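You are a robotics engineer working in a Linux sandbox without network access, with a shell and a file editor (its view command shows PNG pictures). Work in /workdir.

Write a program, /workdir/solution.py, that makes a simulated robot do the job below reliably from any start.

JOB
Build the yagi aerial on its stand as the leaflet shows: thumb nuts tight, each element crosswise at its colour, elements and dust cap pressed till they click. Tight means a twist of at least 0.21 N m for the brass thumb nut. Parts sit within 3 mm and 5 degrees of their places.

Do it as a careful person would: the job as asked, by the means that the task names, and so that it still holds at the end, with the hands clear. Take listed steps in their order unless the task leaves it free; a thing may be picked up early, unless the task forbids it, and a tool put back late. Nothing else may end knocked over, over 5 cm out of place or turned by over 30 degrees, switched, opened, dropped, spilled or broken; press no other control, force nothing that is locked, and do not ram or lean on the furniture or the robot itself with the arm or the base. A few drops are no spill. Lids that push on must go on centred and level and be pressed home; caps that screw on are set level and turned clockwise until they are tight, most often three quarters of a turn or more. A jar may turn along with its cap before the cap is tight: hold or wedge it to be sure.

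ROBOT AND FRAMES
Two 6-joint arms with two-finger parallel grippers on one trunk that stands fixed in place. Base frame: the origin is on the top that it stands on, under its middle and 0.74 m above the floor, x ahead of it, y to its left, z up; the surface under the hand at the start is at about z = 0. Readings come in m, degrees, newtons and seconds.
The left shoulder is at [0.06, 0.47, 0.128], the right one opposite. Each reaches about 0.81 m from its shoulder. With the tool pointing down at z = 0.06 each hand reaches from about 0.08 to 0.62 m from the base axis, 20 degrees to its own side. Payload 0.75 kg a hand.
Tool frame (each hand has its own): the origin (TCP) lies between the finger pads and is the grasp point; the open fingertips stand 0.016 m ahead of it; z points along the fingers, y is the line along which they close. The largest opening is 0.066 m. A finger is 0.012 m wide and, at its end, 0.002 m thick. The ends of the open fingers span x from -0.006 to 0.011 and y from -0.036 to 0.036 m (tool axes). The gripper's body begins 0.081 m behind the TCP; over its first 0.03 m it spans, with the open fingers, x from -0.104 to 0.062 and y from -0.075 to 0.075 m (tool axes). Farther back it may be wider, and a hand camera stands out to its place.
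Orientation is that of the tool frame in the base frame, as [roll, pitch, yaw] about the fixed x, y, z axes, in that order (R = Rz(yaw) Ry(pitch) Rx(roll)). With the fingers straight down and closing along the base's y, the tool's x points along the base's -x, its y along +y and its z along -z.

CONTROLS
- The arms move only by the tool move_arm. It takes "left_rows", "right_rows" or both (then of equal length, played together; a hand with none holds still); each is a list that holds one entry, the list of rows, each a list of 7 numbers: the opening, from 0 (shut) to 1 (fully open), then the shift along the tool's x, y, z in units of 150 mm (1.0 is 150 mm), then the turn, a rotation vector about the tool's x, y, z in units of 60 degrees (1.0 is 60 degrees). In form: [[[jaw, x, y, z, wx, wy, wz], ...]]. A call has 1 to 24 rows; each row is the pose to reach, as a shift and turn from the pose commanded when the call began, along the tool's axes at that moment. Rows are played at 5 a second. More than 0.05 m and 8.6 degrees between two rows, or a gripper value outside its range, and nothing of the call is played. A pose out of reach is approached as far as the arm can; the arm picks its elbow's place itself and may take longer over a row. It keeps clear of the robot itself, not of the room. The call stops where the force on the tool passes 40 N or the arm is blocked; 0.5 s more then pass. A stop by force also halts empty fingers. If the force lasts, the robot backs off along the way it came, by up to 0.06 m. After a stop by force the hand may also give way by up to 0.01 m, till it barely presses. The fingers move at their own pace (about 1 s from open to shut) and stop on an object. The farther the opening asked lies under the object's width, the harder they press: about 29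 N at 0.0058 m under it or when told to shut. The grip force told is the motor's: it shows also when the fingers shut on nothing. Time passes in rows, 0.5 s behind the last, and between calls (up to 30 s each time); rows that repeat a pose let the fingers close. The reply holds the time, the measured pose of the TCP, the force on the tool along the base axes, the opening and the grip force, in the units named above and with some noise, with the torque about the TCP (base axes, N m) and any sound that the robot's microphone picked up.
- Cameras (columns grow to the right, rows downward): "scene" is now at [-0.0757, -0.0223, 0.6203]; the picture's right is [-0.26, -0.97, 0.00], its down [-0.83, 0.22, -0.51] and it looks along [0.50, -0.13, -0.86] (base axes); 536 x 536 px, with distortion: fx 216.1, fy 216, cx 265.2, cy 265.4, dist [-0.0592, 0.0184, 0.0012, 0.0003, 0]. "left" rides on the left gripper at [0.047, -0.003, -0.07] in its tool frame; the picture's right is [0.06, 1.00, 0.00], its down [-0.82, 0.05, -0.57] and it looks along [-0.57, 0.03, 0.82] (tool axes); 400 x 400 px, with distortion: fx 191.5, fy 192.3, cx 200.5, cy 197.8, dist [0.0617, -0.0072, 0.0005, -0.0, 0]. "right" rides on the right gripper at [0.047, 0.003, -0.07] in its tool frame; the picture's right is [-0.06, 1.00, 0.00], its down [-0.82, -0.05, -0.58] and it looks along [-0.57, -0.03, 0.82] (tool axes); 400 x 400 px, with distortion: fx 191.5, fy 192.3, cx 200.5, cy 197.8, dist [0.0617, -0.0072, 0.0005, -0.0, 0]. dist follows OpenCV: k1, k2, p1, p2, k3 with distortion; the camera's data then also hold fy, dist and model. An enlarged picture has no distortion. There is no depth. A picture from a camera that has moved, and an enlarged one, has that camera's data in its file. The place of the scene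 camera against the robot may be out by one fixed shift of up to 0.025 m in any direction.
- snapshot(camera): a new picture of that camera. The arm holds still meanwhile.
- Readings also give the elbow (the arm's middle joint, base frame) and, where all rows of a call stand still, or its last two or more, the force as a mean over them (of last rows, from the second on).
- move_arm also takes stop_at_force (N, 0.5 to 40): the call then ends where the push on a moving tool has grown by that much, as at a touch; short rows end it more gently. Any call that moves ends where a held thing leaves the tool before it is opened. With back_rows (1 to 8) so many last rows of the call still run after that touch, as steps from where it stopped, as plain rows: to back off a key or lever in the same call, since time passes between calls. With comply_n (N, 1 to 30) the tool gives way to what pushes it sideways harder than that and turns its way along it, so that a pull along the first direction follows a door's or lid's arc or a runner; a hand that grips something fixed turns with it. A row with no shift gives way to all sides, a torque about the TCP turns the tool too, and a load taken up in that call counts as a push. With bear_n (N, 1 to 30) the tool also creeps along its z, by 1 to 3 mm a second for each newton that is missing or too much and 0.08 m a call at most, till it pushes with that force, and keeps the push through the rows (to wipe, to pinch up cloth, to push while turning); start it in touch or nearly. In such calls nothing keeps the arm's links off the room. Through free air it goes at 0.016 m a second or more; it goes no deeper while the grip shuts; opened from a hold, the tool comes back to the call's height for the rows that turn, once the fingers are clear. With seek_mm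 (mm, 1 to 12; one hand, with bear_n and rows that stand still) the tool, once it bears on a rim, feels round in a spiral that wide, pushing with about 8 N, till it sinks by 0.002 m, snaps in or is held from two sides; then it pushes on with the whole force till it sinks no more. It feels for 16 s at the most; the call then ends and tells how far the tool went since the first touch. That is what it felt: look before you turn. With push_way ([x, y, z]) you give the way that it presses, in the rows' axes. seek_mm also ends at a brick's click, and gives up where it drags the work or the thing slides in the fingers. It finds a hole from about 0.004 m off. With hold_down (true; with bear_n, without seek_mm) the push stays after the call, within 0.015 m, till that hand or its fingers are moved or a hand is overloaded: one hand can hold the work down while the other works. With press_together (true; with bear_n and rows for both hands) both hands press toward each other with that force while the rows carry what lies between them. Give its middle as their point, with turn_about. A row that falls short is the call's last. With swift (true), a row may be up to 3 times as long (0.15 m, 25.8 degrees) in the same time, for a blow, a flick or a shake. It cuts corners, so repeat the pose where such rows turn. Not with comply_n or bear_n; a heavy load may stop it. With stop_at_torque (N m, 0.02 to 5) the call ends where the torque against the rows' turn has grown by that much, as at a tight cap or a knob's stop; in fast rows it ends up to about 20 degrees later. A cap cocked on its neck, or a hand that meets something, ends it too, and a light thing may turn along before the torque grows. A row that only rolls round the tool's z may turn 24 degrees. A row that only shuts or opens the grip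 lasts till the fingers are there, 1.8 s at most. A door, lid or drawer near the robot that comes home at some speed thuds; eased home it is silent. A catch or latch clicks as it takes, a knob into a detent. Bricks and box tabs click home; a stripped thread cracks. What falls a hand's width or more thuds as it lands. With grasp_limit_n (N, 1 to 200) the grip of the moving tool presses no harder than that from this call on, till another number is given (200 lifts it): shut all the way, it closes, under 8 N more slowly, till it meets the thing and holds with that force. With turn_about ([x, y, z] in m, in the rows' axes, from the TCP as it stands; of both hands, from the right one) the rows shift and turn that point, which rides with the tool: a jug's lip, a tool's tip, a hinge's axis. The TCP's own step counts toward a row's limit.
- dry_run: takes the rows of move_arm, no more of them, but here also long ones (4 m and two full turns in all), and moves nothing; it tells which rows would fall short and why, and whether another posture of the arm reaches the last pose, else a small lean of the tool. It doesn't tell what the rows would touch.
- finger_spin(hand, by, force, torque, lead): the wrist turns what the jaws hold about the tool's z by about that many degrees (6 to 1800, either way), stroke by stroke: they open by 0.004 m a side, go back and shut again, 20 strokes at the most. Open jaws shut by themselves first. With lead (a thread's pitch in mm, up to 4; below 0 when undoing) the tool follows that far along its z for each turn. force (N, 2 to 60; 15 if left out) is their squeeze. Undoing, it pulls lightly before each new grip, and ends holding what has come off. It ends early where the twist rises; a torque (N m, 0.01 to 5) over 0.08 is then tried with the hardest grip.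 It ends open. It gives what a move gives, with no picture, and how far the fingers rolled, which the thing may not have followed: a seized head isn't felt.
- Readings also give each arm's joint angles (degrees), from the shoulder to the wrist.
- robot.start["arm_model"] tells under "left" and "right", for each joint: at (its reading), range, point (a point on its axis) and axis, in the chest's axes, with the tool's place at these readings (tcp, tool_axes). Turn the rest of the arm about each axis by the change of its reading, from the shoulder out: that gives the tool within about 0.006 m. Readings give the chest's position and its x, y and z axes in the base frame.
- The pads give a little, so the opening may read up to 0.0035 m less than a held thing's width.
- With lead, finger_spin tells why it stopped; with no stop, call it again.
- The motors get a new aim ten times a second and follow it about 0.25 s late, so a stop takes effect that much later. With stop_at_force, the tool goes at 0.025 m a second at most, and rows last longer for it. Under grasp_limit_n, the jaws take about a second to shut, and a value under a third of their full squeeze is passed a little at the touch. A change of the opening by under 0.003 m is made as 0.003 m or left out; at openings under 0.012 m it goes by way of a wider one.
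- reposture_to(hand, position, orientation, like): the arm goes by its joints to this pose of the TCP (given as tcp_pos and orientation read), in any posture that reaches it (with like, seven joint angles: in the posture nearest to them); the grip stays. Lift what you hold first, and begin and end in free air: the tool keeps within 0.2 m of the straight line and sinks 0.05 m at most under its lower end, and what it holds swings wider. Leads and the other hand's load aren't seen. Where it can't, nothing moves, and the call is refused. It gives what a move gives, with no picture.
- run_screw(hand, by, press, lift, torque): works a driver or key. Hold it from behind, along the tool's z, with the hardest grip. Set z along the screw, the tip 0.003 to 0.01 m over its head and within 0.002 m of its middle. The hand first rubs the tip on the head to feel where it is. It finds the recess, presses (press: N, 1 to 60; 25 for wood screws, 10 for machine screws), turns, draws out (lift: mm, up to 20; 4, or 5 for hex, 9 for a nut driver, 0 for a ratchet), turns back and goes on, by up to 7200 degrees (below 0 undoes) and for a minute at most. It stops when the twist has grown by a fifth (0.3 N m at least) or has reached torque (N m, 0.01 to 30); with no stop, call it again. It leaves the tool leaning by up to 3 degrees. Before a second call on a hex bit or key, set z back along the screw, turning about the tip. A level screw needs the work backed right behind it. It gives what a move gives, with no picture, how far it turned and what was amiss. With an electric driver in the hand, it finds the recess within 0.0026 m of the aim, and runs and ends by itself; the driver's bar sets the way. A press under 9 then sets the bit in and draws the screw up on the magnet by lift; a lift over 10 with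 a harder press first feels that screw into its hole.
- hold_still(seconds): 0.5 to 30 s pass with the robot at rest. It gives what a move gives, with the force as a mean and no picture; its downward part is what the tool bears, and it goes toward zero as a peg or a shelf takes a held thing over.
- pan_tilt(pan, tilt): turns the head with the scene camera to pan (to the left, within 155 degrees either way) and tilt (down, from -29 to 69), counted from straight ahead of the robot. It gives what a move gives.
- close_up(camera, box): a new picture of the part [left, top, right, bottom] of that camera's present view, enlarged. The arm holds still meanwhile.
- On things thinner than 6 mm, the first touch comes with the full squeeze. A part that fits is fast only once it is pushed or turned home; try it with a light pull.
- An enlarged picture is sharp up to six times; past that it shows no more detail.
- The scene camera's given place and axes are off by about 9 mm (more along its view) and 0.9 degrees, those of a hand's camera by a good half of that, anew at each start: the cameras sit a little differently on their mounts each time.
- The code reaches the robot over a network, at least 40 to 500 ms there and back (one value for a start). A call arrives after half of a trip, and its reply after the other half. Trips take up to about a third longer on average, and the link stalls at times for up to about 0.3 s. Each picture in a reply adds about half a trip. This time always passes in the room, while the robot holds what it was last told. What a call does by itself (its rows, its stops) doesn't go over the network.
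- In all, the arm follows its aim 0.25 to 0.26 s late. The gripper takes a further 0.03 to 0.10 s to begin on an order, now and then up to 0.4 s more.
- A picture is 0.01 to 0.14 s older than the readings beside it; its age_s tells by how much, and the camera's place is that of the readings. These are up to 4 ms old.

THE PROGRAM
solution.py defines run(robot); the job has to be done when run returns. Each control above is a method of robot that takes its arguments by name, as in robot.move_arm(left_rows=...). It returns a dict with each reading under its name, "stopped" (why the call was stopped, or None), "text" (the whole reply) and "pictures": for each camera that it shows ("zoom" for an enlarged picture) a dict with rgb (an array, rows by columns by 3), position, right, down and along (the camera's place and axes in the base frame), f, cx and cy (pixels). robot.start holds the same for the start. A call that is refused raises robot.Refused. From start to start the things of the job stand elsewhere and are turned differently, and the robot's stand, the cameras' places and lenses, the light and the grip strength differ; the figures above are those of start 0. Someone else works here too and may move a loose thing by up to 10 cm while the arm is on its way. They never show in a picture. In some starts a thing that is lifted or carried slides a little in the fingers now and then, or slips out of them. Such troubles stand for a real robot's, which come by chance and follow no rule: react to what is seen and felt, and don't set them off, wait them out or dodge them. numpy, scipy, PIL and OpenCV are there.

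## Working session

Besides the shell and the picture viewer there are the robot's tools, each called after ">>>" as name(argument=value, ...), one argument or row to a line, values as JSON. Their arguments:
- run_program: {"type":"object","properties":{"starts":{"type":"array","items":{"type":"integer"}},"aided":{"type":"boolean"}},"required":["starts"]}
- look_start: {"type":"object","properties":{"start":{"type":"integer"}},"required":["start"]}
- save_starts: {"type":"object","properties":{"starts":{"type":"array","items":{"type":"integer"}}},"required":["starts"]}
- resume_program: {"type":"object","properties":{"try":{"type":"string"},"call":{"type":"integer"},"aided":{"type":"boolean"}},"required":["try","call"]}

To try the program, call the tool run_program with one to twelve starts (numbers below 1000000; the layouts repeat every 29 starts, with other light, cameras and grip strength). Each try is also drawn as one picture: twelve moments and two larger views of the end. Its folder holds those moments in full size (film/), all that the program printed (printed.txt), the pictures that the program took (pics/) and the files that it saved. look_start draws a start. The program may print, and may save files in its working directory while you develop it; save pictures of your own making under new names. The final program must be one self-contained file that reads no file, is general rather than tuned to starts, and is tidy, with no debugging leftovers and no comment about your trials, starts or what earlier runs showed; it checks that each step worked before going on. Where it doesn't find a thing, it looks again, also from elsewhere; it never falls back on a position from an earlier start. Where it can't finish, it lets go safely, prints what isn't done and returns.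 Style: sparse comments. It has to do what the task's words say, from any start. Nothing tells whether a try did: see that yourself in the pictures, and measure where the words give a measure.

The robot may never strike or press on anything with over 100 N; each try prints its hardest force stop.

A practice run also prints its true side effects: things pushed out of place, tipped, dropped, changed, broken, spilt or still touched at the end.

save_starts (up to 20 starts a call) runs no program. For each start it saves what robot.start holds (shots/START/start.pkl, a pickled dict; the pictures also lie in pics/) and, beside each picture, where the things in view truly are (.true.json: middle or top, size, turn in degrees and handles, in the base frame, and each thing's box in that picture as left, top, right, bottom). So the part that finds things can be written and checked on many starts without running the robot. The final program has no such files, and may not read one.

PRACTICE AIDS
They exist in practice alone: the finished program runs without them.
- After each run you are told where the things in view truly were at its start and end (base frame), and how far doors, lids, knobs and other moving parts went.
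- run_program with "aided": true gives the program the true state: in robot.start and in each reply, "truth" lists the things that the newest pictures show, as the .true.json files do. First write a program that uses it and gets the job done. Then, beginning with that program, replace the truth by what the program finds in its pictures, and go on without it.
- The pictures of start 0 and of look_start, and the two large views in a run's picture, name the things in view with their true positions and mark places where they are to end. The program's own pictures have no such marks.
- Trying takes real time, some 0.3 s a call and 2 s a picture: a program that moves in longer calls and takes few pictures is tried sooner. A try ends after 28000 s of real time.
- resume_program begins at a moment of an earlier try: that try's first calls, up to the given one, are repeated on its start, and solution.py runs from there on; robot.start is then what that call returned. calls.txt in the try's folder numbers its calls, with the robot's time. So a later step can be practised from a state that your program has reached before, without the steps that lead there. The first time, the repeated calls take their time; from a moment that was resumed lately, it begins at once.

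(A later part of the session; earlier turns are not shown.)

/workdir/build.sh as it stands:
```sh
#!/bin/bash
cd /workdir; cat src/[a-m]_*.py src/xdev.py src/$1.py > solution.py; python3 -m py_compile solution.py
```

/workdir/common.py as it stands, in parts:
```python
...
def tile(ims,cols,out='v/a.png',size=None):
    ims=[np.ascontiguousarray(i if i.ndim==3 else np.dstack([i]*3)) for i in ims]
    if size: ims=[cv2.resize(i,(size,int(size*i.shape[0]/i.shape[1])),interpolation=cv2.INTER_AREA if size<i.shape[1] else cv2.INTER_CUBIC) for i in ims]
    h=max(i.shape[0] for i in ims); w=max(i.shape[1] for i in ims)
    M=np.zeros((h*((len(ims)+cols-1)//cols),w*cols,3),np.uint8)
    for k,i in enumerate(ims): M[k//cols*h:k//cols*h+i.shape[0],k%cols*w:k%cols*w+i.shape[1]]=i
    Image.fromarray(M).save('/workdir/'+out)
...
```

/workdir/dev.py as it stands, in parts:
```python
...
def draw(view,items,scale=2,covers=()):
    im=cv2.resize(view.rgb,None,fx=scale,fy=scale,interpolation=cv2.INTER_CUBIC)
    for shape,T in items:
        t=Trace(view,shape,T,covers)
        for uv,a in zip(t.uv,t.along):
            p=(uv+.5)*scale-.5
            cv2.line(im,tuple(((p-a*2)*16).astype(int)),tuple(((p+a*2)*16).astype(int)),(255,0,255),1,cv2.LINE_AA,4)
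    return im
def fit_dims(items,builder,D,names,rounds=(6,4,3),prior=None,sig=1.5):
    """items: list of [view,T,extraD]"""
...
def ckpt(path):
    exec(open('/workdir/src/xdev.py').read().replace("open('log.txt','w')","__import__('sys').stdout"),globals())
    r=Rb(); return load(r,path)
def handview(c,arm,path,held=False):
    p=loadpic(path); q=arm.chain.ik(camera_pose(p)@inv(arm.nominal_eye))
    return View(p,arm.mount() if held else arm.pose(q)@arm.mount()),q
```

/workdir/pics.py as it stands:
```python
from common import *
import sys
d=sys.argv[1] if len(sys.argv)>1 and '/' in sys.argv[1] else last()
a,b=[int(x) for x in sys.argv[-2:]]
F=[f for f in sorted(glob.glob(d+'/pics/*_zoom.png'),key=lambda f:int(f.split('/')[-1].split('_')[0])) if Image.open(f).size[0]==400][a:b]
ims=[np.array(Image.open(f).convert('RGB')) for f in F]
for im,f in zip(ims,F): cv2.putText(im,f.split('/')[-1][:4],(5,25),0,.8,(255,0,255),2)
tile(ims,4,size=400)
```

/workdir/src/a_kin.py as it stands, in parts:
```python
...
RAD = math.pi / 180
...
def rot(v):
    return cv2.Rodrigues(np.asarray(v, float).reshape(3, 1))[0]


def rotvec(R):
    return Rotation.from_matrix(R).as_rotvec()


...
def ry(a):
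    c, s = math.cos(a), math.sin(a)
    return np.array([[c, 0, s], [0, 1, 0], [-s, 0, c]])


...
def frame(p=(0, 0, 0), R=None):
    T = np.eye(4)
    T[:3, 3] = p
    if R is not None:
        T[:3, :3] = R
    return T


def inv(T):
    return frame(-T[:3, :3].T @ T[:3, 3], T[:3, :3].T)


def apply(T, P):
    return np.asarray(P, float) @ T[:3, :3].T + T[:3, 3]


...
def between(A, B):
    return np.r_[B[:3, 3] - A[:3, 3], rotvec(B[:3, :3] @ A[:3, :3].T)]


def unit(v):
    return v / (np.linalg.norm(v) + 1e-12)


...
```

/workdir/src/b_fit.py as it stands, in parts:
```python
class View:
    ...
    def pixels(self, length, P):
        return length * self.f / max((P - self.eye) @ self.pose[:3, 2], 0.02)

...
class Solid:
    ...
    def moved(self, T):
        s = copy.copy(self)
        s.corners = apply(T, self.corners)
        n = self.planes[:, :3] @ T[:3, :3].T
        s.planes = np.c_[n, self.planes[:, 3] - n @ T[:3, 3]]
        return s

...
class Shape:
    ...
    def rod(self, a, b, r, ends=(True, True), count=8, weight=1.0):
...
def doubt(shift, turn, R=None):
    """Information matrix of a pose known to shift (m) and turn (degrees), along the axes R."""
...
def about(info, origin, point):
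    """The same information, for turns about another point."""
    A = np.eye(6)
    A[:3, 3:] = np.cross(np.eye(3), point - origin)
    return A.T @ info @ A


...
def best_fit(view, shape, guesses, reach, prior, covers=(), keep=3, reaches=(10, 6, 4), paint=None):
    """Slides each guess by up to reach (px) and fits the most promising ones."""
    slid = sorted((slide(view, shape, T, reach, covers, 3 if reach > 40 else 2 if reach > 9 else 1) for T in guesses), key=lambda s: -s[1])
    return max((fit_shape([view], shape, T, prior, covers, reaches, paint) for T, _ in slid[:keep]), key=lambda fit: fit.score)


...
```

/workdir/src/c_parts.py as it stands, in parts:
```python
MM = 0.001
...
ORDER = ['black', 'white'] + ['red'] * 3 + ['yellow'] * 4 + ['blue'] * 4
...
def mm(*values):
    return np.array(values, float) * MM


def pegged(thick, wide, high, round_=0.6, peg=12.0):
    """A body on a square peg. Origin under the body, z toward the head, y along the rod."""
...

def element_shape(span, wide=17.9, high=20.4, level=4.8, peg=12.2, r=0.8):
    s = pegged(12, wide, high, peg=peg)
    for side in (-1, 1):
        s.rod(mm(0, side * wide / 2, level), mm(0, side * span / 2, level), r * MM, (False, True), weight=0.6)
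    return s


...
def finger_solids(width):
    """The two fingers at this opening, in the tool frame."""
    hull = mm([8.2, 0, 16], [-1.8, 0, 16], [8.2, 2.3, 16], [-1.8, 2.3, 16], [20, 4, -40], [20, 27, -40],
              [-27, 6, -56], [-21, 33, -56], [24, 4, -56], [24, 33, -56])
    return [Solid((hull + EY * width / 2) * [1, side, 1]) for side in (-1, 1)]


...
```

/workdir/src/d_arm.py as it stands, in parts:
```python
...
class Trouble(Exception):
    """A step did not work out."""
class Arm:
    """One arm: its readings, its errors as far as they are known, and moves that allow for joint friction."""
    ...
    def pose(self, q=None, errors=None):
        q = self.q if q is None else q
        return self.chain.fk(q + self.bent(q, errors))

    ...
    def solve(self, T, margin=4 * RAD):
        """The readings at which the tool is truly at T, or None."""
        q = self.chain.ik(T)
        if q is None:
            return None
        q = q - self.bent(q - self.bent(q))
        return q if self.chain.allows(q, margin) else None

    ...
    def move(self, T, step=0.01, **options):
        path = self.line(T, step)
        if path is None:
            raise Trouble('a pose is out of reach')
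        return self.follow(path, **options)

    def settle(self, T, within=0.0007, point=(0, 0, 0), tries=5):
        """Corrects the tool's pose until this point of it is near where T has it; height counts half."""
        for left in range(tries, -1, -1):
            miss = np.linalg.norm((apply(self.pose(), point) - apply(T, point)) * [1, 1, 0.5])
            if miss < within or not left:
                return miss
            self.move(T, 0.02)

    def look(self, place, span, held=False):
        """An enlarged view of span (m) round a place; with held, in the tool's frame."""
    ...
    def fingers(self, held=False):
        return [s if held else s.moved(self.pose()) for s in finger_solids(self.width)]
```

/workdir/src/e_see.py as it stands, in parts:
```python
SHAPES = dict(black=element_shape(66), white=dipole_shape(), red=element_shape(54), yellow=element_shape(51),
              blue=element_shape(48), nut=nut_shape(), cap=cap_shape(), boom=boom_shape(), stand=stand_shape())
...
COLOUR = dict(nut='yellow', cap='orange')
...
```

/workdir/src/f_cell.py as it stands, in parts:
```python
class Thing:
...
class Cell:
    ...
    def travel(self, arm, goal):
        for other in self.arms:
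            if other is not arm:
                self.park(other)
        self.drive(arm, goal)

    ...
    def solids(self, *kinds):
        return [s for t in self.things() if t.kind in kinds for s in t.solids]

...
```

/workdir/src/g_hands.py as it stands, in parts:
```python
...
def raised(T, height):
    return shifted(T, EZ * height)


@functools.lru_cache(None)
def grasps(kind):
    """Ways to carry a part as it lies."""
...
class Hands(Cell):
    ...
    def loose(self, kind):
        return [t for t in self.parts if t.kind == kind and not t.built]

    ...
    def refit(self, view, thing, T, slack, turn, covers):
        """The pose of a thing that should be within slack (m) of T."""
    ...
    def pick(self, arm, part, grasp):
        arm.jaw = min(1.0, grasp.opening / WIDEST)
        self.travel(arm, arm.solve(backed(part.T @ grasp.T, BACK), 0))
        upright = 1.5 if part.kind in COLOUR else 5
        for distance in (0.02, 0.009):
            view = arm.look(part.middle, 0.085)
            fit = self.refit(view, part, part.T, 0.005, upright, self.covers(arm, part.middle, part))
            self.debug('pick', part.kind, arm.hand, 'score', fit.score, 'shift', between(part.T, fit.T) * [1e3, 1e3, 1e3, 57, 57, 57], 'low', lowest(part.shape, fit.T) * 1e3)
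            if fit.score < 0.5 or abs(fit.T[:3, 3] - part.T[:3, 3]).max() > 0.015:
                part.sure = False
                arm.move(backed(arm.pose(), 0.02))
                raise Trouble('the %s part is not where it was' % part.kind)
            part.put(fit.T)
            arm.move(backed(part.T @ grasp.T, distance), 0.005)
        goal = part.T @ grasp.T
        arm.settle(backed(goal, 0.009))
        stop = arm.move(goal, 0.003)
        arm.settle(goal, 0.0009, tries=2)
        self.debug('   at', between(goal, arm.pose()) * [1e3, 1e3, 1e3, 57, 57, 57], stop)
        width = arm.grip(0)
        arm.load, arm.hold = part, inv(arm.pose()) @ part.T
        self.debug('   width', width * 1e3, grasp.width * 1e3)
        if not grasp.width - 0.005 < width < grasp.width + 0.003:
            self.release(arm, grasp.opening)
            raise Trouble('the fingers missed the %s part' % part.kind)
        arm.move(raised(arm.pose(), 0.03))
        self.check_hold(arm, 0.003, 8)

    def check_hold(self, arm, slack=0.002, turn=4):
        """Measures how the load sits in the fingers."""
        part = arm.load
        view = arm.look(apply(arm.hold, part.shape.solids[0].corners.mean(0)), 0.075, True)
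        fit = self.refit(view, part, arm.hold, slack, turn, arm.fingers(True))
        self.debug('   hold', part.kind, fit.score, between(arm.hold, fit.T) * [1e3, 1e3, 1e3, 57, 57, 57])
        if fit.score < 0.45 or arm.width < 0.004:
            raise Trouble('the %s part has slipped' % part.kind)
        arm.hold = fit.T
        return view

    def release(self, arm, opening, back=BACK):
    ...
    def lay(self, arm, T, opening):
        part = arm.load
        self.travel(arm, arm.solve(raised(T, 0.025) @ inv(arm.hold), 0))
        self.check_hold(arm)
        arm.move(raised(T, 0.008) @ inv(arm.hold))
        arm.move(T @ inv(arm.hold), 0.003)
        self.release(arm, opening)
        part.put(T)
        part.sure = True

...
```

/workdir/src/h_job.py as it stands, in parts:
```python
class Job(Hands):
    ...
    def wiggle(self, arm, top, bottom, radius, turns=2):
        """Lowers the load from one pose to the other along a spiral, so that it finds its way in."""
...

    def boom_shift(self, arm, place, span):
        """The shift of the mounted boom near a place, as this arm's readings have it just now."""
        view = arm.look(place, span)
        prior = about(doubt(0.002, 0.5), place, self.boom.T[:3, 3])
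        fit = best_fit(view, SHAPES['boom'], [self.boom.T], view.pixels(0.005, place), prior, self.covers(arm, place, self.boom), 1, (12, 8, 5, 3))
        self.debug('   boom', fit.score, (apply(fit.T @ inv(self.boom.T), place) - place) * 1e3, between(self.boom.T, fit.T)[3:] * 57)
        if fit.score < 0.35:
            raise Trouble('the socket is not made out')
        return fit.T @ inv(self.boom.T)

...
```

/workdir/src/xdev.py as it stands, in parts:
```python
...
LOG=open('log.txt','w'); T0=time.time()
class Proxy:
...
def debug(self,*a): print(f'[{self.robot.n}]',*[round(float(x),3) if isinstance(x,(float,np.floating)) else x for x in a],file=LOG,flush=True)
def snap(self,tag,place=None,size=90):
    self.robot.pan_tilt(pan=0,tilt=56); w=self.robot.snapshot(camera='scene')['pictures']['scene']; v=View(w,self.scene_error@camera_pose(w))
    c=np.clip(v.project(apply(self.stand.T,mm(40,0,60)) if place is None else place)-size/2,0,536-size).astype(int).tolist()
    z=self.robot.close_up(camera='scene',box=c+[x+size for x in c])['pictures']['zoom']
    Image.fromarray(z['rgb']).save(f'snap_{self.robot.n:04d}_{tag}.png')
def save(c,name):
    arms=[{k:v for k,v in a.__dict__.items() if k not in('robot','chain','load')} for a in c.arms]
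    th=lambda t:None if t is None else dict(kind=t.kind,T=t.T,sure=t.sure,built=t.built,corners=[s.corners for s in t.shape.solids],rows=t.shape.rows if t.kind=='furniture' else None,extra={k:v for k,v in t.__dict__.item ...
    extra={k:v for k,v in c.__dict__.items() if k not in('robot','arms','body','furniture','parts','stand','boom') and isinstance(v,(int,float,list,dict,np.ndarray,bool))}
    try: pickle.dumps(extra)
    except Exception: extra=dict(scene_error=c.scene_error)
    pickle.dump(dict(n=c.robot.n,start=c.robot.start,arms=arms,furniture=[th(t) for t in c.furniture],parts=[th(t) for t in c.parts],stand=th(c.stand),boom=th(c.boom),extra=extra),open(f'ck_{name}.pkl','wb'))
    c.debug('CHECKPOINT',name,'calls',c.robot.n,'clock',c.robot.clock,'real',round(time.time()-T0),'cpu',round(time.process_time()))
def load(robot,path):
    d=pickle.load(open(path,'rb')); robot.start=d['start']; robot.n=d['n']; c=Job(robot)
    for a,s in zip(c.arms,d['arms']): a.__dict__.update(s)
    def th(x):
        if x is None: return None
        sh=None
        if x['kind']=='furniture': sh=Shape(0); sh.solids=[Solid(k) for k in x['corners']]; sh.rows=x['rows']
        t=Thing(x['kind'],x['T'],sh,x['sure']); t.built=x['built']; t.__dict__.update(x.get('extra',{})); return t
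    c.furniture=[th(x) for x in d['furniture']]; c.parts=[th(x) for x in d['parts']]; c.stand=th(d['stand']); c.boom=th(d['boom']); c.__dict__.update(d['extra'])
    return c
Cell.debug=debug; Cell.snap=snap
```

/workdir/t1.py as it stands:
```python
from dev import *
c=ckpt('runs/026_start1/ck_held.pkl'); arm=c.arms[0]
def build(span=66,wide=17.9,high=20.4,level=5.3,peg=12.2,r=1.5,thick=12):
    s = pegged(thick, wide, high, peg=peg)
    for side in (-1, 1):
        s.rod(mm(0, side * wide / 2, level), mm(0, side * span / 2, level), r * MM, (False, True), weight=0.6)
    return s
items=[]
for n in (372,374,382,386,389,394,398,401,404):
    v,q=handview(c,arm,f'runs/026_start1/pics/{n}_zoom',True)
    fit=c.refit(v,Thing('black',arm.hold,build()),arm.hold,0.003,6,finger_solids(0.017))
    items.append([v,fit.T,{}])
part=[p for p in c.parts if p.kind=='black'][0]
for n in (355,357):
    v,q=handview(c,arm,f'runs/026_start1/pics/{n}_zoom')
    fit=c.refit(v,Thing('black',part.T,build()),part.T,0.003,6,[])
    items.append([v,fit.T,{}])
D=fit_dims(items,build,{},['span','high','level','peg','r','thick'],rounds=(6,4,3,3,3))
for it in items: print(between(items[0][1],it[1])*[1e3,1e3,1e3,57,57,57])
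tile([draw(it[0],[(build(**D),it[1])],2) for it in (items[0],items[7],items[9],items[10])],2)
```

View /workdir/v/a.png

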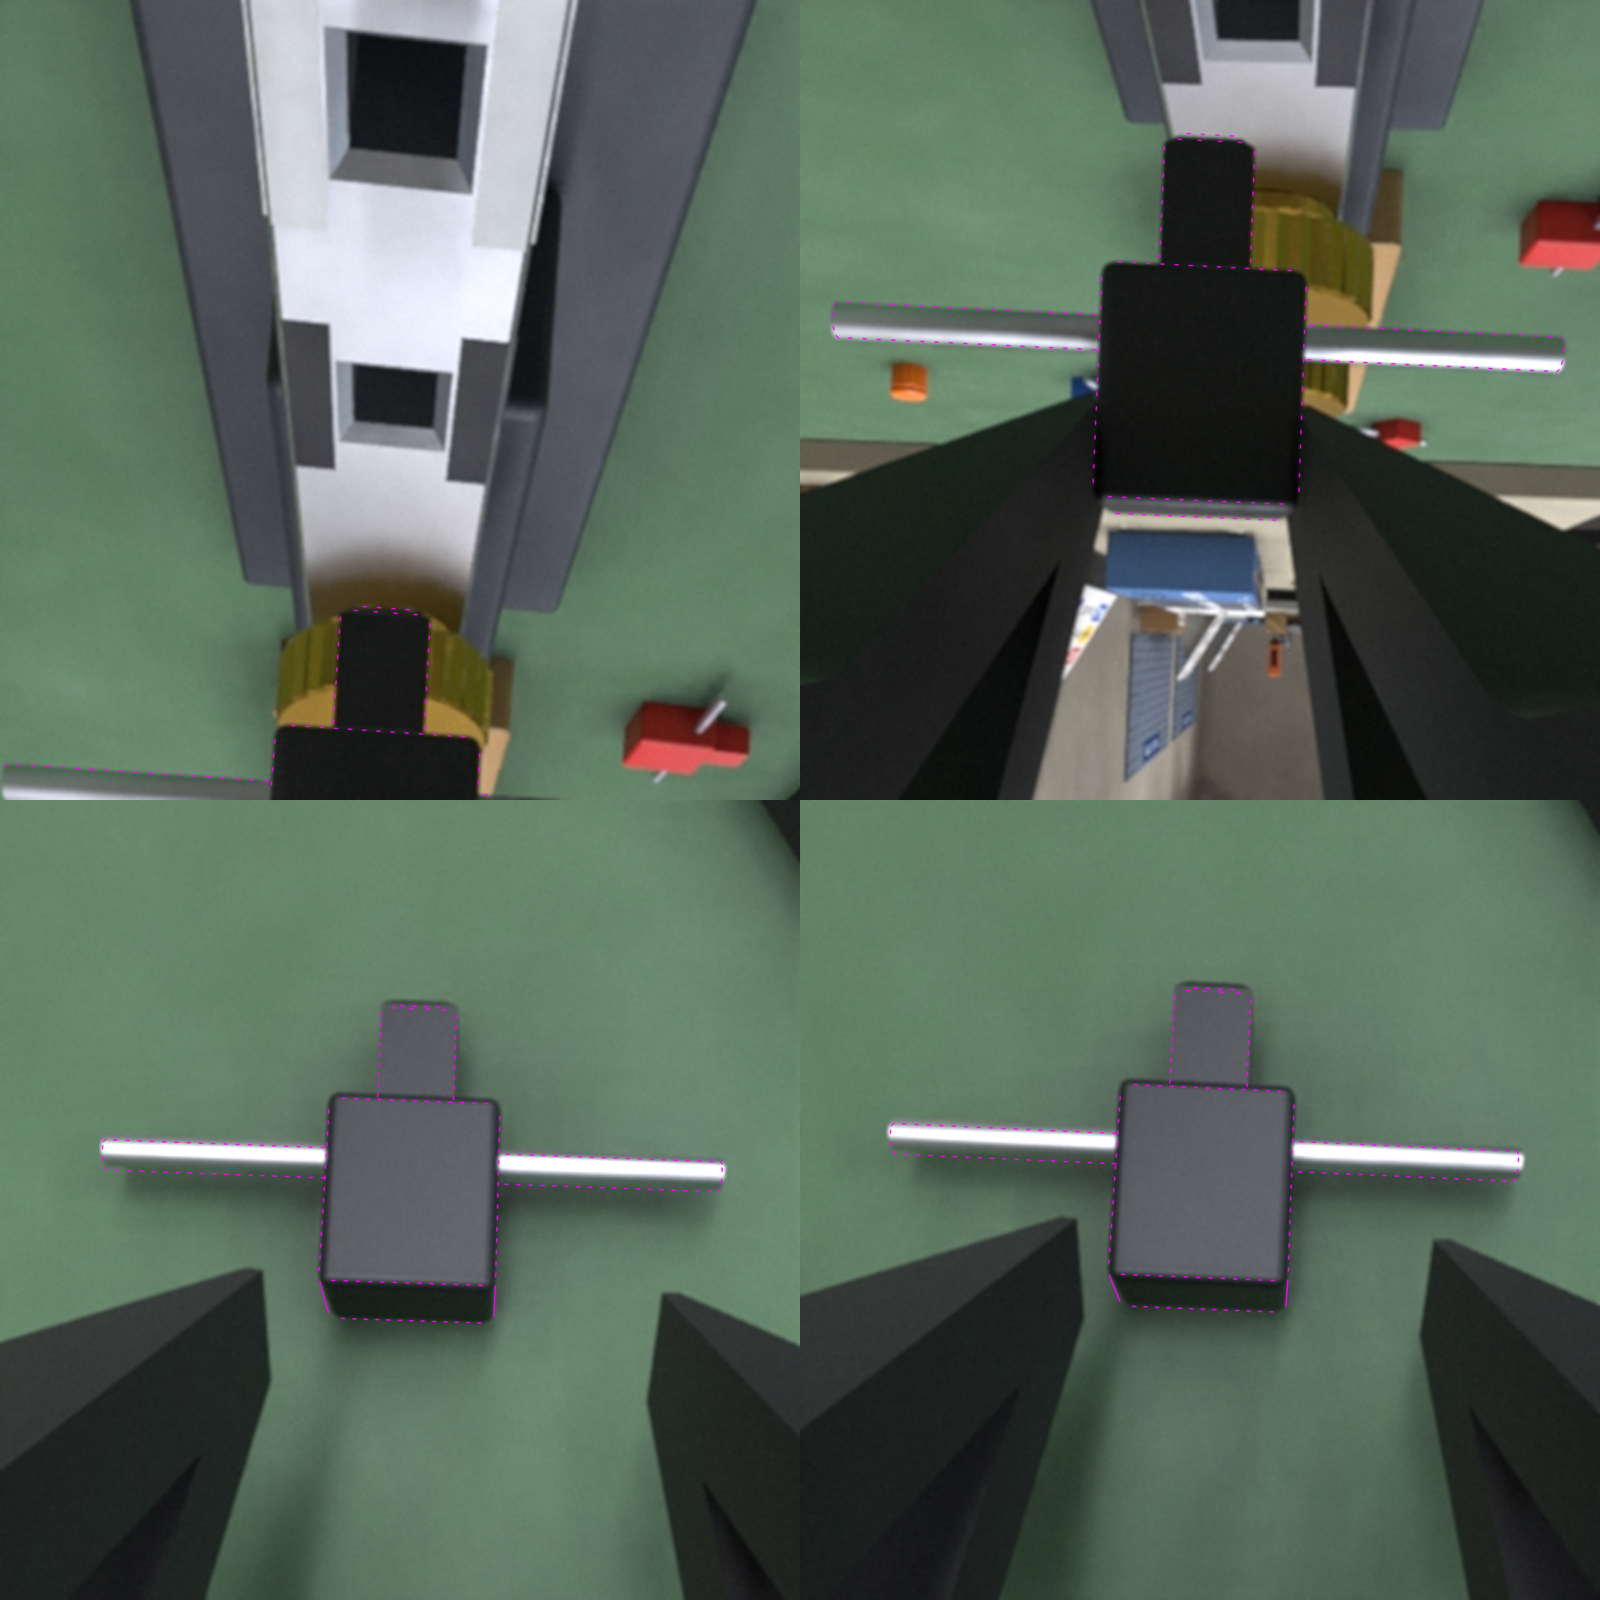

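```bash
cd /workdir; python3 - <<'E'
import json,glob
seen={}
for f in glob.glob('shots/*/pics/*.true.json')+glob.glob('shots/*/*.true.json'):
    d=json.load(open(f))
    L=d if isinstance(d,list) else d.get('things',d)
    for t in L:
        n=t['name'].rstrip('0123456789 _')
        if n not in seen: seen[n]=t; print(t)
E
cat >> t1.py <<'E'
for th in (12,):
  D=fit_dims(items,build,dict(thick=th),['high','level','peg','r','wide'],rounds=(4,3,3,3))
  for it in items[1:9]: print(it[1][:3,3]*1e3,it[1][:3,1]*57.3, math.degrees(math.atan2(it[1][0,2],it[1][2,2])))
print(arm.hold[:3,3]*1e3,arm.hold[:3,1]*57.3,math.degrees(math.atan2(arm.hold[0,2],arm.hold[2,2])))
E
python3 t1.py | tail -11
```

```text
{'name': 'aerial boom', 'centre': [0.377, 0.036, 0.01], 'size': [0.49, 0.022, 0.02], 'yaw': -88.0, 'tilt': 0, 'foot_top_z': [0.0, 0.02], 'box': [207, 248, 371, 281]}
{'name': 'brass thumb nut', 'centre': [0.48, 0.398, 0.008], 'size': [0.03, 0.03, 0.015], 'yaw': -97.0, 'tilt': 0, 'foot_top_z': [0.0, 0.015], 'box': [182, 218, 192, 226]}
{'name': 'black reflector', 'centre': [0.157, 0.602, 0.006], 'size': [0.012, 0.066, 0.033], 'yaw': 47.0, 'tilt': 90, 'foot_top_z': [0.0, 0.012], 'box': [73, 286, 90, 299]}
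{'name': 'white dipole', 'centre': [0.154, 0.132, 0.008], 'size': [0.016, 0.06, 0.043], 'yaw': -21.0, 'tilt': 90, 'foot_top_z': [0.0, 0.016], 'box': [226, 320, 246, 335]}
{'name': 'red director', 'centre': [0.452, 0.59, 0.006], 'size': [0.012, 0.054, 0.033], 'yaw': 63.0, 'tilt': 90, 'foot_top_z': [0.0, 0.012], 'box': [127, 216, 140, 226]}
{'name': 'yellow director', 'centre': [0.363, 0.528, 0.006], 'size': [0.012, 0.051, 0.033], 'yaw': 15.0, 'tilt': 90, 'foot_top_z': [0.0, 0.012], 'box': [129, 238, 144, 247]}
{'name': 'blue director', 'centre': [0.296, 0.1, 0.014], 'size': [0.012, 0.048, 0.033], 'yaw': -165.0, 'tilt': 90, 'foot_top_z': [0.008, 0.02], 'box': [252, 276, 269, 287]}
{'name': 'orange dust cap', 'centre': [0.402, 0.349, 0.007], 'size': [0.016, 0.016, 0.014], 'yaw': -69.0, 'tilt': 0, 'foot_top_z': [0.0, 0.014], 'box': [70, 242, 79, 251]}
[156.51 596.23 -21.32 118.86 -92.8   43.04]
{'high': (20.09, 0.03), 'level': (4.94, 0.03), 'peg': (12.23, 0.04), 'r': (1.56, 0.01), 'wide': (17.77, 0.03)}
[15.59  0.44 25.11] [-0.13 57.29 -0.83] -126.34539462608471
[15.56  0.43 25.18] [-0.11 57.29 -0.84] -126.37009633978151
[15.41  0.47 25.36] [-0.13 57.29 -1.  ] -126.58545469308518
[15.38  0.49 25.38] [-0.07 57.29 -1.15] -126.61195138452364
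[15.4   0.47 25.32] [-0.1  57.29 -1.02] -126.76677363256537
[16.4   0.06 23.76] [ 0.44 57.3   0.34] -122.43263880616419
[16.39  0.08 23.66] [ 0.32 57.3   0.53] -122.53400775286492
[16.4   0.09 23.61] [ 0.36 57.3   0.43] -122.58710477882141
[15.63  0.45 24.6 ] [-0.21 57.3  -0.43] -130.54507240057788
```

```bash
cd /workdir; cat > t1.py <<'E'
from dev import *
c=ckpt('runs/026_start1/ck_held.pkl'); arm=c.arms[0]
def build(span=66.01,wide=18,high=21,level=5,peg=12,r=1.5,thick=12,round_=1.0):
    s = pegged(thick, wide, high, round_, peg=peg)
    for side in (-1, 1):
        s.rod(mm(0, side * wide / 2, level), mm(0, side * span / 2, level), r * MM, (False, True), weight=0.6,count=16)
    return s
part=[p for p in c.parts if p.kind=='black'][0]
for rd in (0.6,1.0,1.4):
    items=[]
    for n in (374,382,386,389,394,398,401,404):
        v,q=handview(c,arm,f'runs/026_start1/pics/{n}_zoom',True)
        fit=c.refit(v,Thing('black',arm.hold,build(round_=rd)),arm.hold,0.003,6,finger_solids(0.017))
        items.append([v,fit.T,{}]); T=fit.T
        if n in(374,401):print(rd,n,fit.score,T[:3,3]*1e3,T[:3,1]*57.3, math.degrees(math.atan2(T[0,2],T[2,2])))
    for n in (355,357):
        v,q=handview(c,arm,f'runs/026_start1/pics/{n}_zoom')
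        fit=c.refit(v,Thing('black',part.T,build(round_=rd)),part.T,0.003,6,[])
        items.append([v,fit.T,{}]);print(n,fit.score,fit.T[2]*[57,57,57,1e3])
    if rd==1: tile([draw(it[0],[(build(),it[1])],4)[300:1100,400:1200] for it in (items[0],items[7],items[8],items[9])],2)
    D=fit_dims(items,build,dict(round_=rd),['high','level','peg','r','wide'],rounds=(4,3,3,3))
E
python3 t1.py
```

```text
0.6 374 0.8058259724199016 [15.26  0.43 25.86] [-0.26 57.3  -0.45] -130.83489634927543
0.6 401 0.8106316362923469 [16.68  0.09 23.14] [ 0.3 57.3  0.6] -119.32781624457995
355 0.6529343301554776 [-56.96  -1.3    1.7    4.2 ]
357 0.6121213542074142 [-56.95  -1.21   1.92   4.26]
{'high': (20.52, 0.03), 'level': (4.71, 0.02), 'peg': (12.49, 0.04), 'r': (1.54, 0.01), 'wide': (17.68, 0.03)}
1.0 374 0.8288595000710015 [15.38  0.44 25.54] [-0.23 57.3  -0.53] -130.78031337986002
1.0 401 0.8064290224902024 [16.69  0.09 23.1 ] [ 0.3  57.3   0.59] -119.78153702171286
355 0.6548949712654923 [-56.97  -0.89   1.69   5.15]
357 0.6239504056126691 [-56.96  -0.8    2.1    5.13]
{'high': (20.75, 0.03), 'level': (4.85, 0.03), 'peg': (12.35, 0.04), 'r': (1.55, 0.01), 'wide': (17.76, 0.03)}
1.4 374 0.8489491220848435 [15.51  0.44 25.23] [-0.19 57.3  -0.63] -130.5069487957551
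1.4 401 0.8212902520746795 [16.29  0.08 23.91] [ 0.3  57.3   0.61] -125.23206165543662
355 0.6513432721775899 [-56.93  -0.32  -2.88   5.72]
357 0.6317313545029851 [-56.84  -0.33  -4.24   6.06]
{'high': (20.52, 0.86), 'level': (4.72, 0.86), 'peg': (12.9, 0.86), 'r': (1.56, 0.01), 'wide': (17.72, 0.03)}
```

View /workdir/v/a.png

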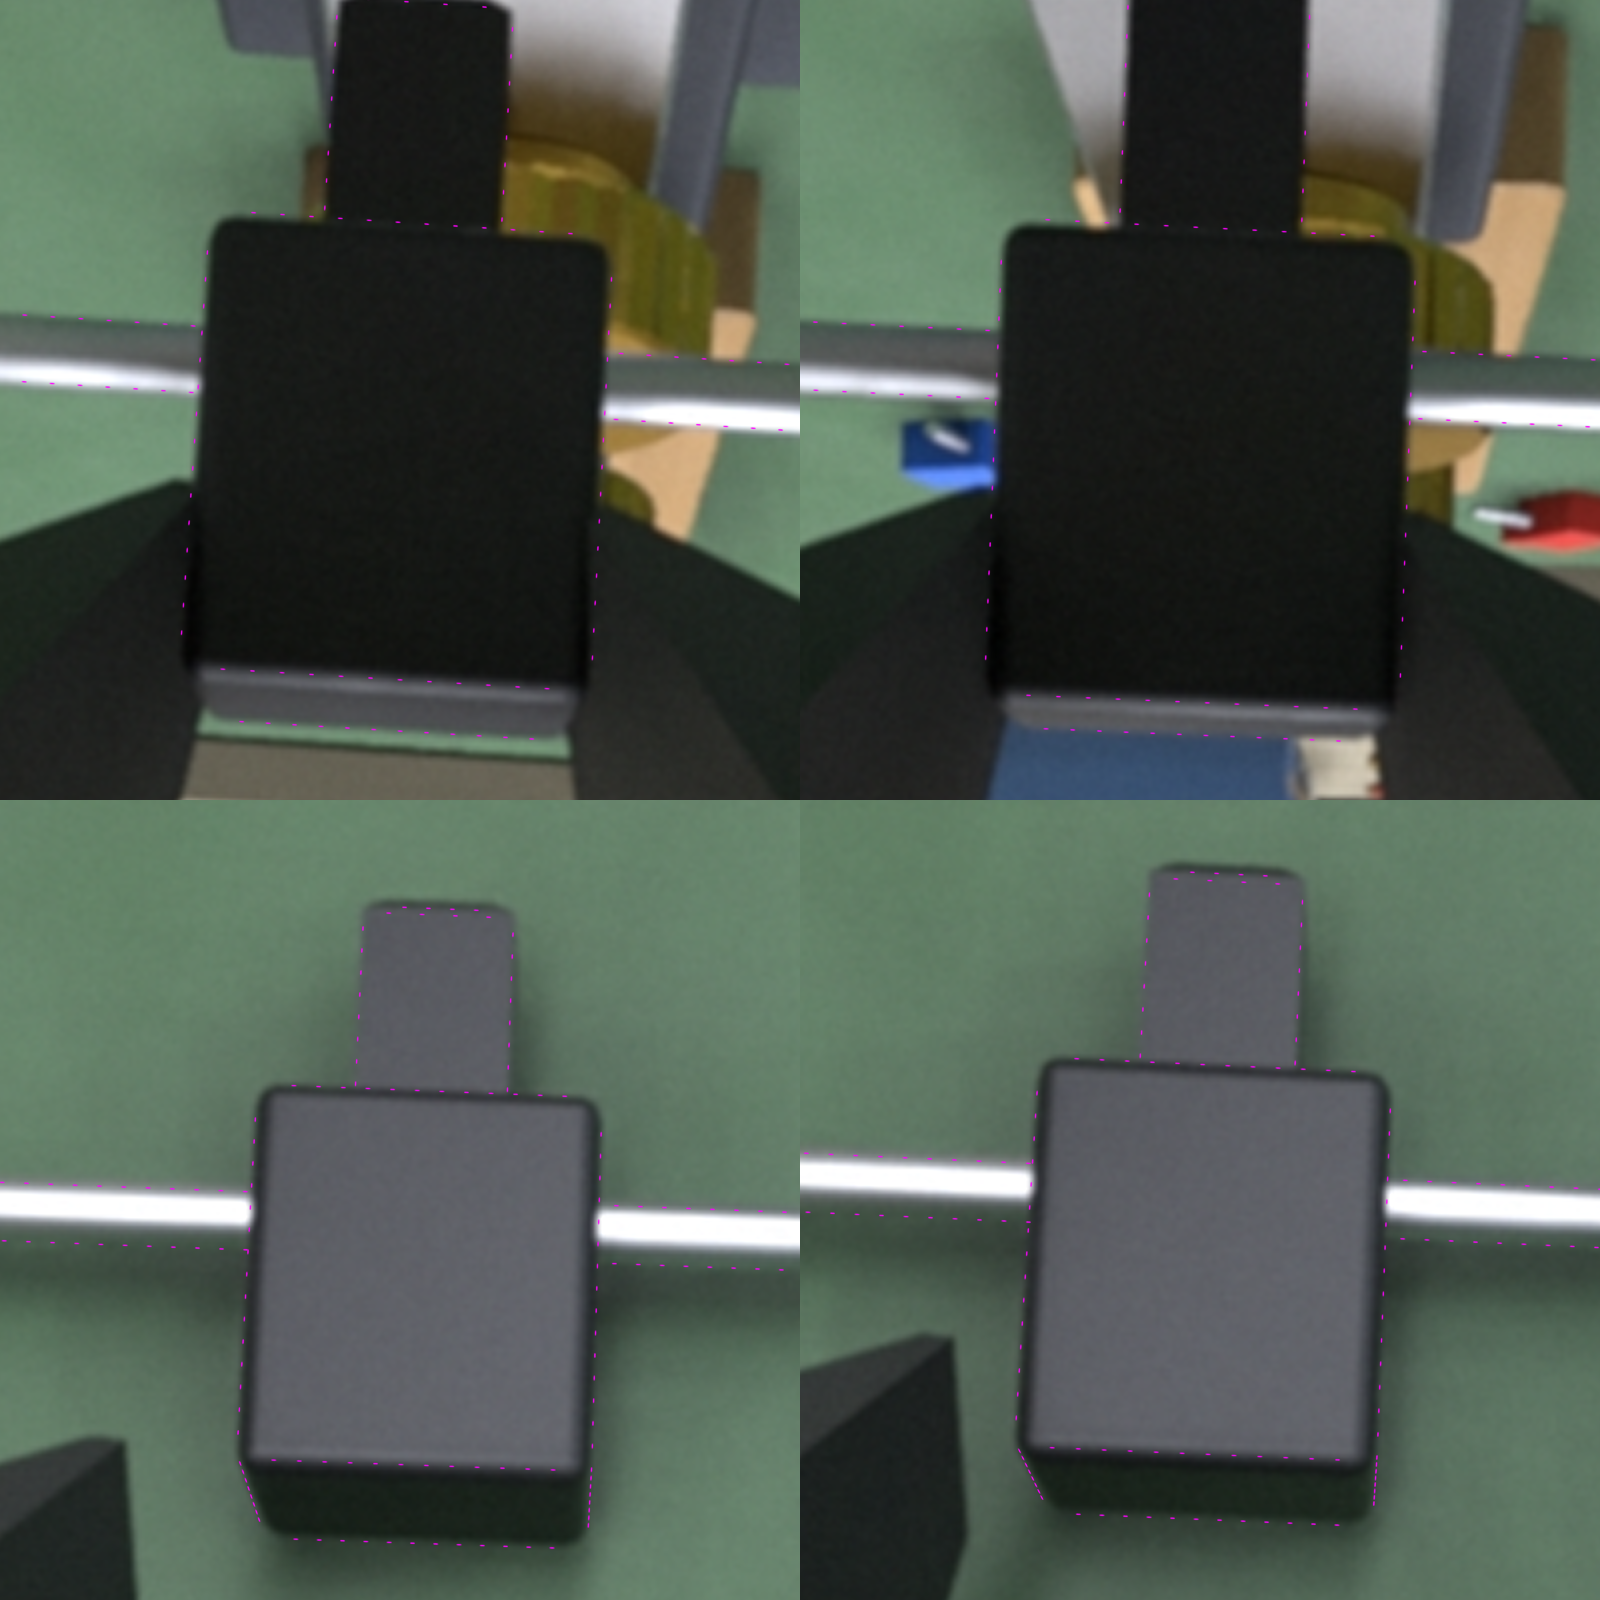

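```bash
cd /workdir; python3 - <<'E'
import re
def sub(f,a,b,n=1):
    s=open(f).read(); assert s.count(a)>=1,(f,a); open(f,'w').write(s.replace(a,b) if n==0 else s.replace(a,b,n))
sub('src/c_parts.py',"def element_shape(span, wide=17.9, high=20.4, level=4.8, peg=12.2, r=0.8):\n    s = pegged(12, wide, high, peg=peg)","def element_shape(span, wide=18, high=21, level=5, peg=12, r=1.5):\n    s = pegged(12, wide, high, 1.4, peg)")
sub('src/c_parts.py',"r * MM, (False, True), weight=0.6)\n    return s","r * MM, (False, True), count=16, weight=0.6)\n    return s")
sub('src/g_hands.py','''    def check_hold(self, arm, slack=0.002, turn=4):
        """Measures how the load sits in the fingers."""
        part = arm.load
        view = arm.look(apply(arm.hold, part.shape.solids[0].corners.mean(0)), 0.075, True)
        fit = self.refit(view, part, arm.hold, slack, turn, arm.fingers(True))
        self.debug('   hold', part.kind, fit.score, between(arm.hold, fit.T) * [1e3, 1e3, 1e3, 57, 57, 57])
        if fit.score < 0.45 or arm.width < 0.004:
            raise Trouble('the %s part has slipped' % part.kind)
        arm.hold = fit.T
        return view
''','''    def check_hold(self, arm, turn=3, covers=()):
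        """Measures how the load sits in the fingers; returns the view, in the base frame."""
        part = arm.load
        view = arm.look(apply(arm.hold, mm(0, 0, 3)), 0.09, True)
        covers = arm.fingers(True) + [s.moved(inv(arm.pose())) for s in covers]
        hold = squared(arm.hold, part.kind)
        fit = self.refit(view, part, hold, 0.002, (1.2, turn, 1.2), covers)
        if fit.score < 0.62:
            pads = frame(mm(3, 0, 11))
            turned = [pads @ frame(R=ry(a * RAD)) @ inv(pads) @ hold for a in (0, -10, 10, -22, 22, -35, 35)]
            slid = max((self.refit(view, part, T, 0.005, (2, 6, 2), covers) for T in turned), key=lambda fit: fit.score)
            fit = slid if slid.score > fit.score + 0.06 else fit
        self.debug('   hold', part.kind, fit.score, between(arm.hold, fit.T) * [1e3, 1e3, 1e3, 57, 57, 57])
        if fit.score < 0.45 or arm.width < 0.004:
            raise Trouble('the %s part has slipped' % part.kind)
        arm.hold, view.pose = fit.T, arm.pose() @ view.pose
        return view
''')
sub('src/g_hands.py',"self.check_hold(arm, 0.003, 8)","self.check_hold(arm)")
sub('src/g_hands.py','''@functools.lru_cache(None)
def grasps(kind):''','''def squared(hold, kind):
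    """The hold with the part's sides flat on the pads."""
    closing = hold[1, :3]
    side = unit(closing * [1, 1, 0] if kind in COLOUR else closing * (abs(closing) == abs(closing).max()))
    return hold @ frame(R=rot(np.cross(side, closing)))


@functools.lru_cache(None)
def grasps(kind):''')
s=open('src/h_job.py').read()
i=s.index('    def boom_shift(')
s=s[:i]+'''    def sight_socket(self, arm, socket):
        """Measures the hold and the socket in one picture; returns the socket as this arm's readings have it just now."""
        view = self.check_hold(arm, covers=self.boom.solids)
        place = socket[:3, 3]
        prior = about(doubt(0.002, 0.4), place, self.boom.T[:3, 3])
        fit = best_fit(view, SHAPES['boom'], [self.boom.T], view.pixels(0.005, place), prior, self.covers(arm, place, self.boom), 1, (12, 8, 5, 3))
        home = fit.T @ inv(self.boom.T) @ socket
        rel = inv(home) @ arm.pose() @ arm.hold
        self.debug('   boom', fit.score, between(socket, home) * [1e3, 1e3, 1e3, 57, 57, 57], 'tip', (apply(rel, mm(0, 0, -12)) + mm(0, 0, 12)) * 1e3, rotvec(rel[:3, :3]) * 57, arm.reply[arm.hand + '_wrist_force'])
        if fit.score < 0.35:
            raise Trouble('the socket is not made out')
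        return home

    def insert(self, arm, slot):
        socket = self.socket(slot)
        self.travel(arm, arm.solve(raised(socket, 0.034) @ inv(arm.hold), 0))
        for radius in (0.0002, 0.001, 0.0018):
            for height in (0.022, 0.016):
                home = self.sight_socket(arm, socket)
                arm.move(raised(home, height) @ inv(arm.hold), 0.004)
            self.debug('   settle', arm.settle(raised(home, 0.016) @ inv(arm.hold), 0.0007, apply(arm.hold, mm(0, 0, -12))) * 1e3)
            self.wiggle(arm, raised(home, 0.014), raised(home, 0.002), radius, 1)
            home = self.sight_socket(arm, socket)
            if (inv(home) @ arm.pose() @ arm.hold)[2, 3] < 0.008:
                return home
            arm.move(raised(arm.pose(), 0.014), 0.004)
        raise Trouble('the %s element does not go into its socket' % ORDER[slot])
'''
open('src/h_job.py','w').write(s)
s=open('src/xdev.py').read()
s=s.replace("arms=[{k:v for k,v in a.__dict__.items() if k not in('robot','chain','load')} for a in c.arms]","arms=[{**{k:v for k,v in a.__dict__.items() if k not in('robot','chain')},'load':None if a.load is None else 'boom' if a.load is c.boom else c.parts.index(a.load)} for a in c.arms]")
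s=s.replace("c.__dict__.update(d['extra'])\n","c.__dict__.update(d['extra'])\n    for a in c.arms: a.load=c.boom if a.load=='boom' else None if a.load is None else c.parts[a.load]\n")
open('src/xdev.py','w').write(s)
E
cat > src/x6.py <<'E'
def run(robot):
    c=load(Proxy(robot),'/workdir/runs/026_start1/ck_held.pkl')
    arm=c.arms[0]; arm.load=c.loose('black')[0]
    home=c.insert(arm,0); save(c,'in'); c.snap('in',home[:3,3])
    for h in (-0.001,-0.004,-0.008,-0.012,-0.017):
        stop=arm.move(raised(home,h)@inv(arm.hold),0.002,learn=False)
        c.debug('push',h,stop); c.sight_socket(arm,c.socket(0))
        if 'click' in arm.reply['text']: break
    c.debug(arm.reply['text'],list(arm.reply))
E
./build.sh x6
```

```text
(no output)
```

>>> resume_program(
  try="026_start1",
  call=323,
  aided=true,
)

```text
start 1: the program ran to its end; ended at 558 s after 37 calls; force stops 0; side effects: yagi reflector is still touched; picture: runs/027_start1/film.png
truly, at the start (base frame, m): aerial boom middle [0.378, 0.154, 0.01], turned -93.0 degrees; brass thumb nut middle [0.59, 0.279, 0.008], turned -62.0 degrees; brass thumb nut middle [0.498, 0.361, 0.008], turned -172.0 degrees; black reflector middle [0.158, 0.598, 0.006], turned -76.0 degrees; white dipole middle [0.162, 0.323, 0.008], turned -70.0 degrees; red director middle [0.208, 0.415, 0.006], turned 176.0 degrees; red director middle [0.234, 0.693, 0.006], turned 52.0 degrees; red director middle [0.32, -0.168, 0.009], turned 89.0 degrees; yellow director middle [0.47, 0.429, 0.006], turned 30.0 degrees; yellow director middle [0.166, 0.137, 0.006], turned -71.0 degrees; yellow director middle [0.366, -0.38, 0.006], turned 125.0 degrees; yellow director middle [0.208, -0.182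, 0.006], turned -28.0 degrees; blue director middle [0.371, 0.616, 0.006], turned -164.0 degrees; blue director middle [0.395, -0.193, 0.006], turned 93.0 degrees; blue director middle [0.195, -0.432, 0.006], turned 70.0 degrees; blue director middle [0.401, -0.291, 0.006], turned 29.0 degrees
truly, at the end (base frame, m): aerial boom middle [0.291, 0.1, 0.05], turned -90.0 degrees; brass thumb nut middle [0.29, 0.273, 0.068], turned 114.0 degrees; brass thumb nut middle [0.29, 0.328, 0.068], turned -147.0 degrees; black reflector middle [0.291, 0.228, 0.065], turned -90.0 degrees; white dipole middle [0.162, 0.323, 0.008], turned -70.0 degrees; red director middle [0.208, 0.415, 0.006], turned 176.0 degrees; red director middle [0.234, 0.693, 0.006], turned 52.0 degrees; red director middle [0.32, -0.168, 0.009], turned 89.0 degrees; yellow director middle [0.166, 0.137, 0.006], turned -71.0 degrees; yellow director middle [0.366, -0.38, 0.006], turned 125.0 degrees; yellow director middle [0.208, -0.182, 0.006], turned -28.0 degrees; blue director middle [0.371, 0.616, 0.006], turned -164.0 degrees; blue director middle [0.395, -0.193, 0.006], turned 93.0 degrees; blue director middle [0.195, -0.432, 0.006], turned 70.0 degrees; blue director middle [0.401, -0.291, 0.006], turned 29.0 degrees; orange dust cap middle [0.461, 0.603, 0.007], turned 154.0 degrees
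```

```bash
cd /workdir; cat $(ls -d runs/* | tail -1)/log.txt; python3 pics.py -8 99
```

```text
[325]    hold black 0.847 [ 2.7  -0.24  3.81  0.53  0.93 -0.13]
[325]    boom 0.712 [ 0.8   0.02  1.54  0.02 -0.01 -0.04] tip [-7.81  0.71 32.3 ] [-2.03  1.25 -0.28] [0.7, -2.6, 3.8]
[327]    hold black 0.838 [-0.02 -0.02  0.05  0.03  0.31 -0.01]
[327]    boom 0.69 [ 0.73  0.33  1.13  0.03 -0.02 -0.06] tip [-5.72 -0.28 25.79] [-1.67  0.74  0.53] [-2.7, 2.9, 1.9]
[333]    settle 3.611
[335]    hold black 0.744 [ 0.15  0.12 -0.47 -0.34  1.58  0.13]
[335]    boom 0.722 [ 0.55 -1.12  1.84  0.01 -0.03 -0.11] tip [ 1.77 -0.45  9.81] [-0.23  1.54  0.11] [1.6, -9.1, 18.3]
[337]    hold black 0.83 [-0.13  0.04  0.23 -0.05 -1.13  0.06]
[337]    boom 0.738 [ 0.8   0.39  0.79  0.06 -0.03 -0.08] tip [-7.73 -6.1  26.41] [-1.3   2.18  0.2 ] [-0.9, 0.2, -5.9]
[339]    hold black 0.836 [-0.04  0.02  0.09  0.04 -0.3   0.05]
[339]    boom 0.724 [ 0.57 -0.12  1.43  0.02 -0.02 -0.1 ] tip [-0.07  1.99 21.06] [-0.18 -0.26 -0.52] [1.5, -2.0, 3.5]
[345]    settle 6.427
[347]    hold black 0.761 [ 0.03  0.02 -0.07 -0.05  0.93  0.11]
[347]    boom 0.582 [ 0.65  0.31  0.91  0.05 -0.03  0.12] tip [-0.36  0.29  4.24] [-0.09  1.33 -0.23] [1.9, -5.3, 5.9]
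[347] CHECKPOINT in calls 347 clock 542.2 real 51 cpu 1
[351] push -0.001 None
[352]    hold black 0.719 [-0.58  0.14  0.12 -0.29 -0.3   0.12]
[352]    boom 0.604 [ 0.32  1.17  0.43  0.34 -0.1   0.03] tip [-2.27 -0.21  2.3 ] [0.39 0.49 0.36] [-8.6, 13.5, 1.2]
   SAY 353 heard: snap
[353] push -0.004 None
[354]    hold black 0.794 [ 0.5   0.03 -0.44 -0.08 -0.2   0.11]
[354]    boom 0.625 [ 0.55  0.85  0.4   0.25 -0.09  0.06] tip [-0.92  0.06  0.72] [-0.18 -0.52 -0.4 ] [4.3, -9.7, 15.9]
[355] push -0.008 None
[356]    hold black 0.789 [-0.    0.11 -0.07 -0.2   0.57  0.11]
[356]    boom 0.607 [ 0.54  0.71  0.47  0.23 -0.07  0.16] tip [-1.05 -0.02  0.63] [-0.24  0.32 -0.54] [4.9, -14.2, 21.6]
[357] push -0.012 None
[358]    hold black 0.785 [ 0.03  0.1  -0.23 -0.13  0.16  0.26]
[358]    boom 0.632 [ 0.54  0.74  0.52  0.26 -0.08  0.15] tip [-1.24  0.    0.71] [-0.23  0.5  -0.53] [0.6, -10.7, 22.2]
[359] push -0.017 None
[360]    hold black 0.785 [-1.21  0.1  -1.28 -0.39 -0.21  0.2 ]
[360]    boom 0.636 [ 0.57  0.62  0.5   0.23 -0.03  0.18] tip [-0.83 -0.01  0.52] [-0.36  0.3  -0.54] [1.1, -8.2, 26.6]
[360] clock: 557.6
left_tcp_pos: [0.29, 0.2278, 0.0938]
left_orientation: [-178.8, 52.7, -85.5]
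left_wrist_force: [1.1, -8.2, 26.6]
left_torque: [0.35, 0.23, 0.09]
left_gripper_width: 0.0169
left_finger_force: 32.3
left_joint angles: [59.3, 30.2, 0.0, 88.2, -23.1, 109.4, 155.1]
left_elbow: [0.1628, 0.296, 0.3571]
right_tcp_pos: [0.1399, -0.7154, 0.3092]
right_orientation: [-180.0, 1.9, 107.8]
right_wrist_force: [-0.4, -0.4, -0.1]
right_torque: [-0.01, -0.02, 0.03]
right_gripper_width: 0.066
right_finger_force: 0.1
right_joint angles: [-71.9, -18.4, 0.0, 93.5, 0.0, 103.1, 0.2]
right_elbow: [0.048, -0.4338, 0.4311]
left joints allow a turn about the tool's z of: [330.0, -20.0]
chest position: [0.0, -0.0001, 0.1281]
chest axes: [[1.0, 0.0, 0.0002], [0.0, 1.0, 0.0002], [-0.0002, -0.0002, 1.0]]
head pan, tilt: [0.1, 56.0] ['stopped', 'text', 'clock', 'left_tcp_pos', 'left_orientation', 'left_wrist_force', 'left_torque', 'left_gripper_width', 'left_finger_force', 'left_joint angles', 'left_elbow', 'right_tcp_pos', 'right_orientation', 'right_wrist_force', 'right_torque', 'right_gripper_width', 'right_finger_force', 'right_joint angles', 'right_elbow', "left joints allow a turn about the tool's z of", 'chest position', 'chest axes', 'head pan, tilt', 'truth', 'pictures']
```

```bash
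cd /workdir; cat >> src/xdev.py <<'E'
def trace():
    f=Arm.follow
    def g(self,path,learn=True,**o):
        q0=self.q.copy(); a0=self.aim.copy(); r=f(self,path,learn,**o)
        print('      want',(path[-1]-q0)/RAD,'aim+',(self.aim-a0)/RAD,'got',(self.q-q0)/RAD,'lag',(self.aim-self.q)/RAD,'miss',between(self.pose(path[-1]),self.pose())[:3]*1e3,len(path),file=LOG,flush=True); return r
    Arm.follow=g
E
cat > src/x6.py <<'E'
def run(robot):
    trace()
    c=load(Proxy(robot),'/workdir/runs/026_start1/ck_held.pkl')
    arm=c.arms[0]; arm.load=c.loose('black')[0]
    c.debug(arm.lead/RAD)
    home=c.insert(arm,0)
    c.debug(arm.lead/RAD)
E
./build.sh x6
```

```text
(no output)
```

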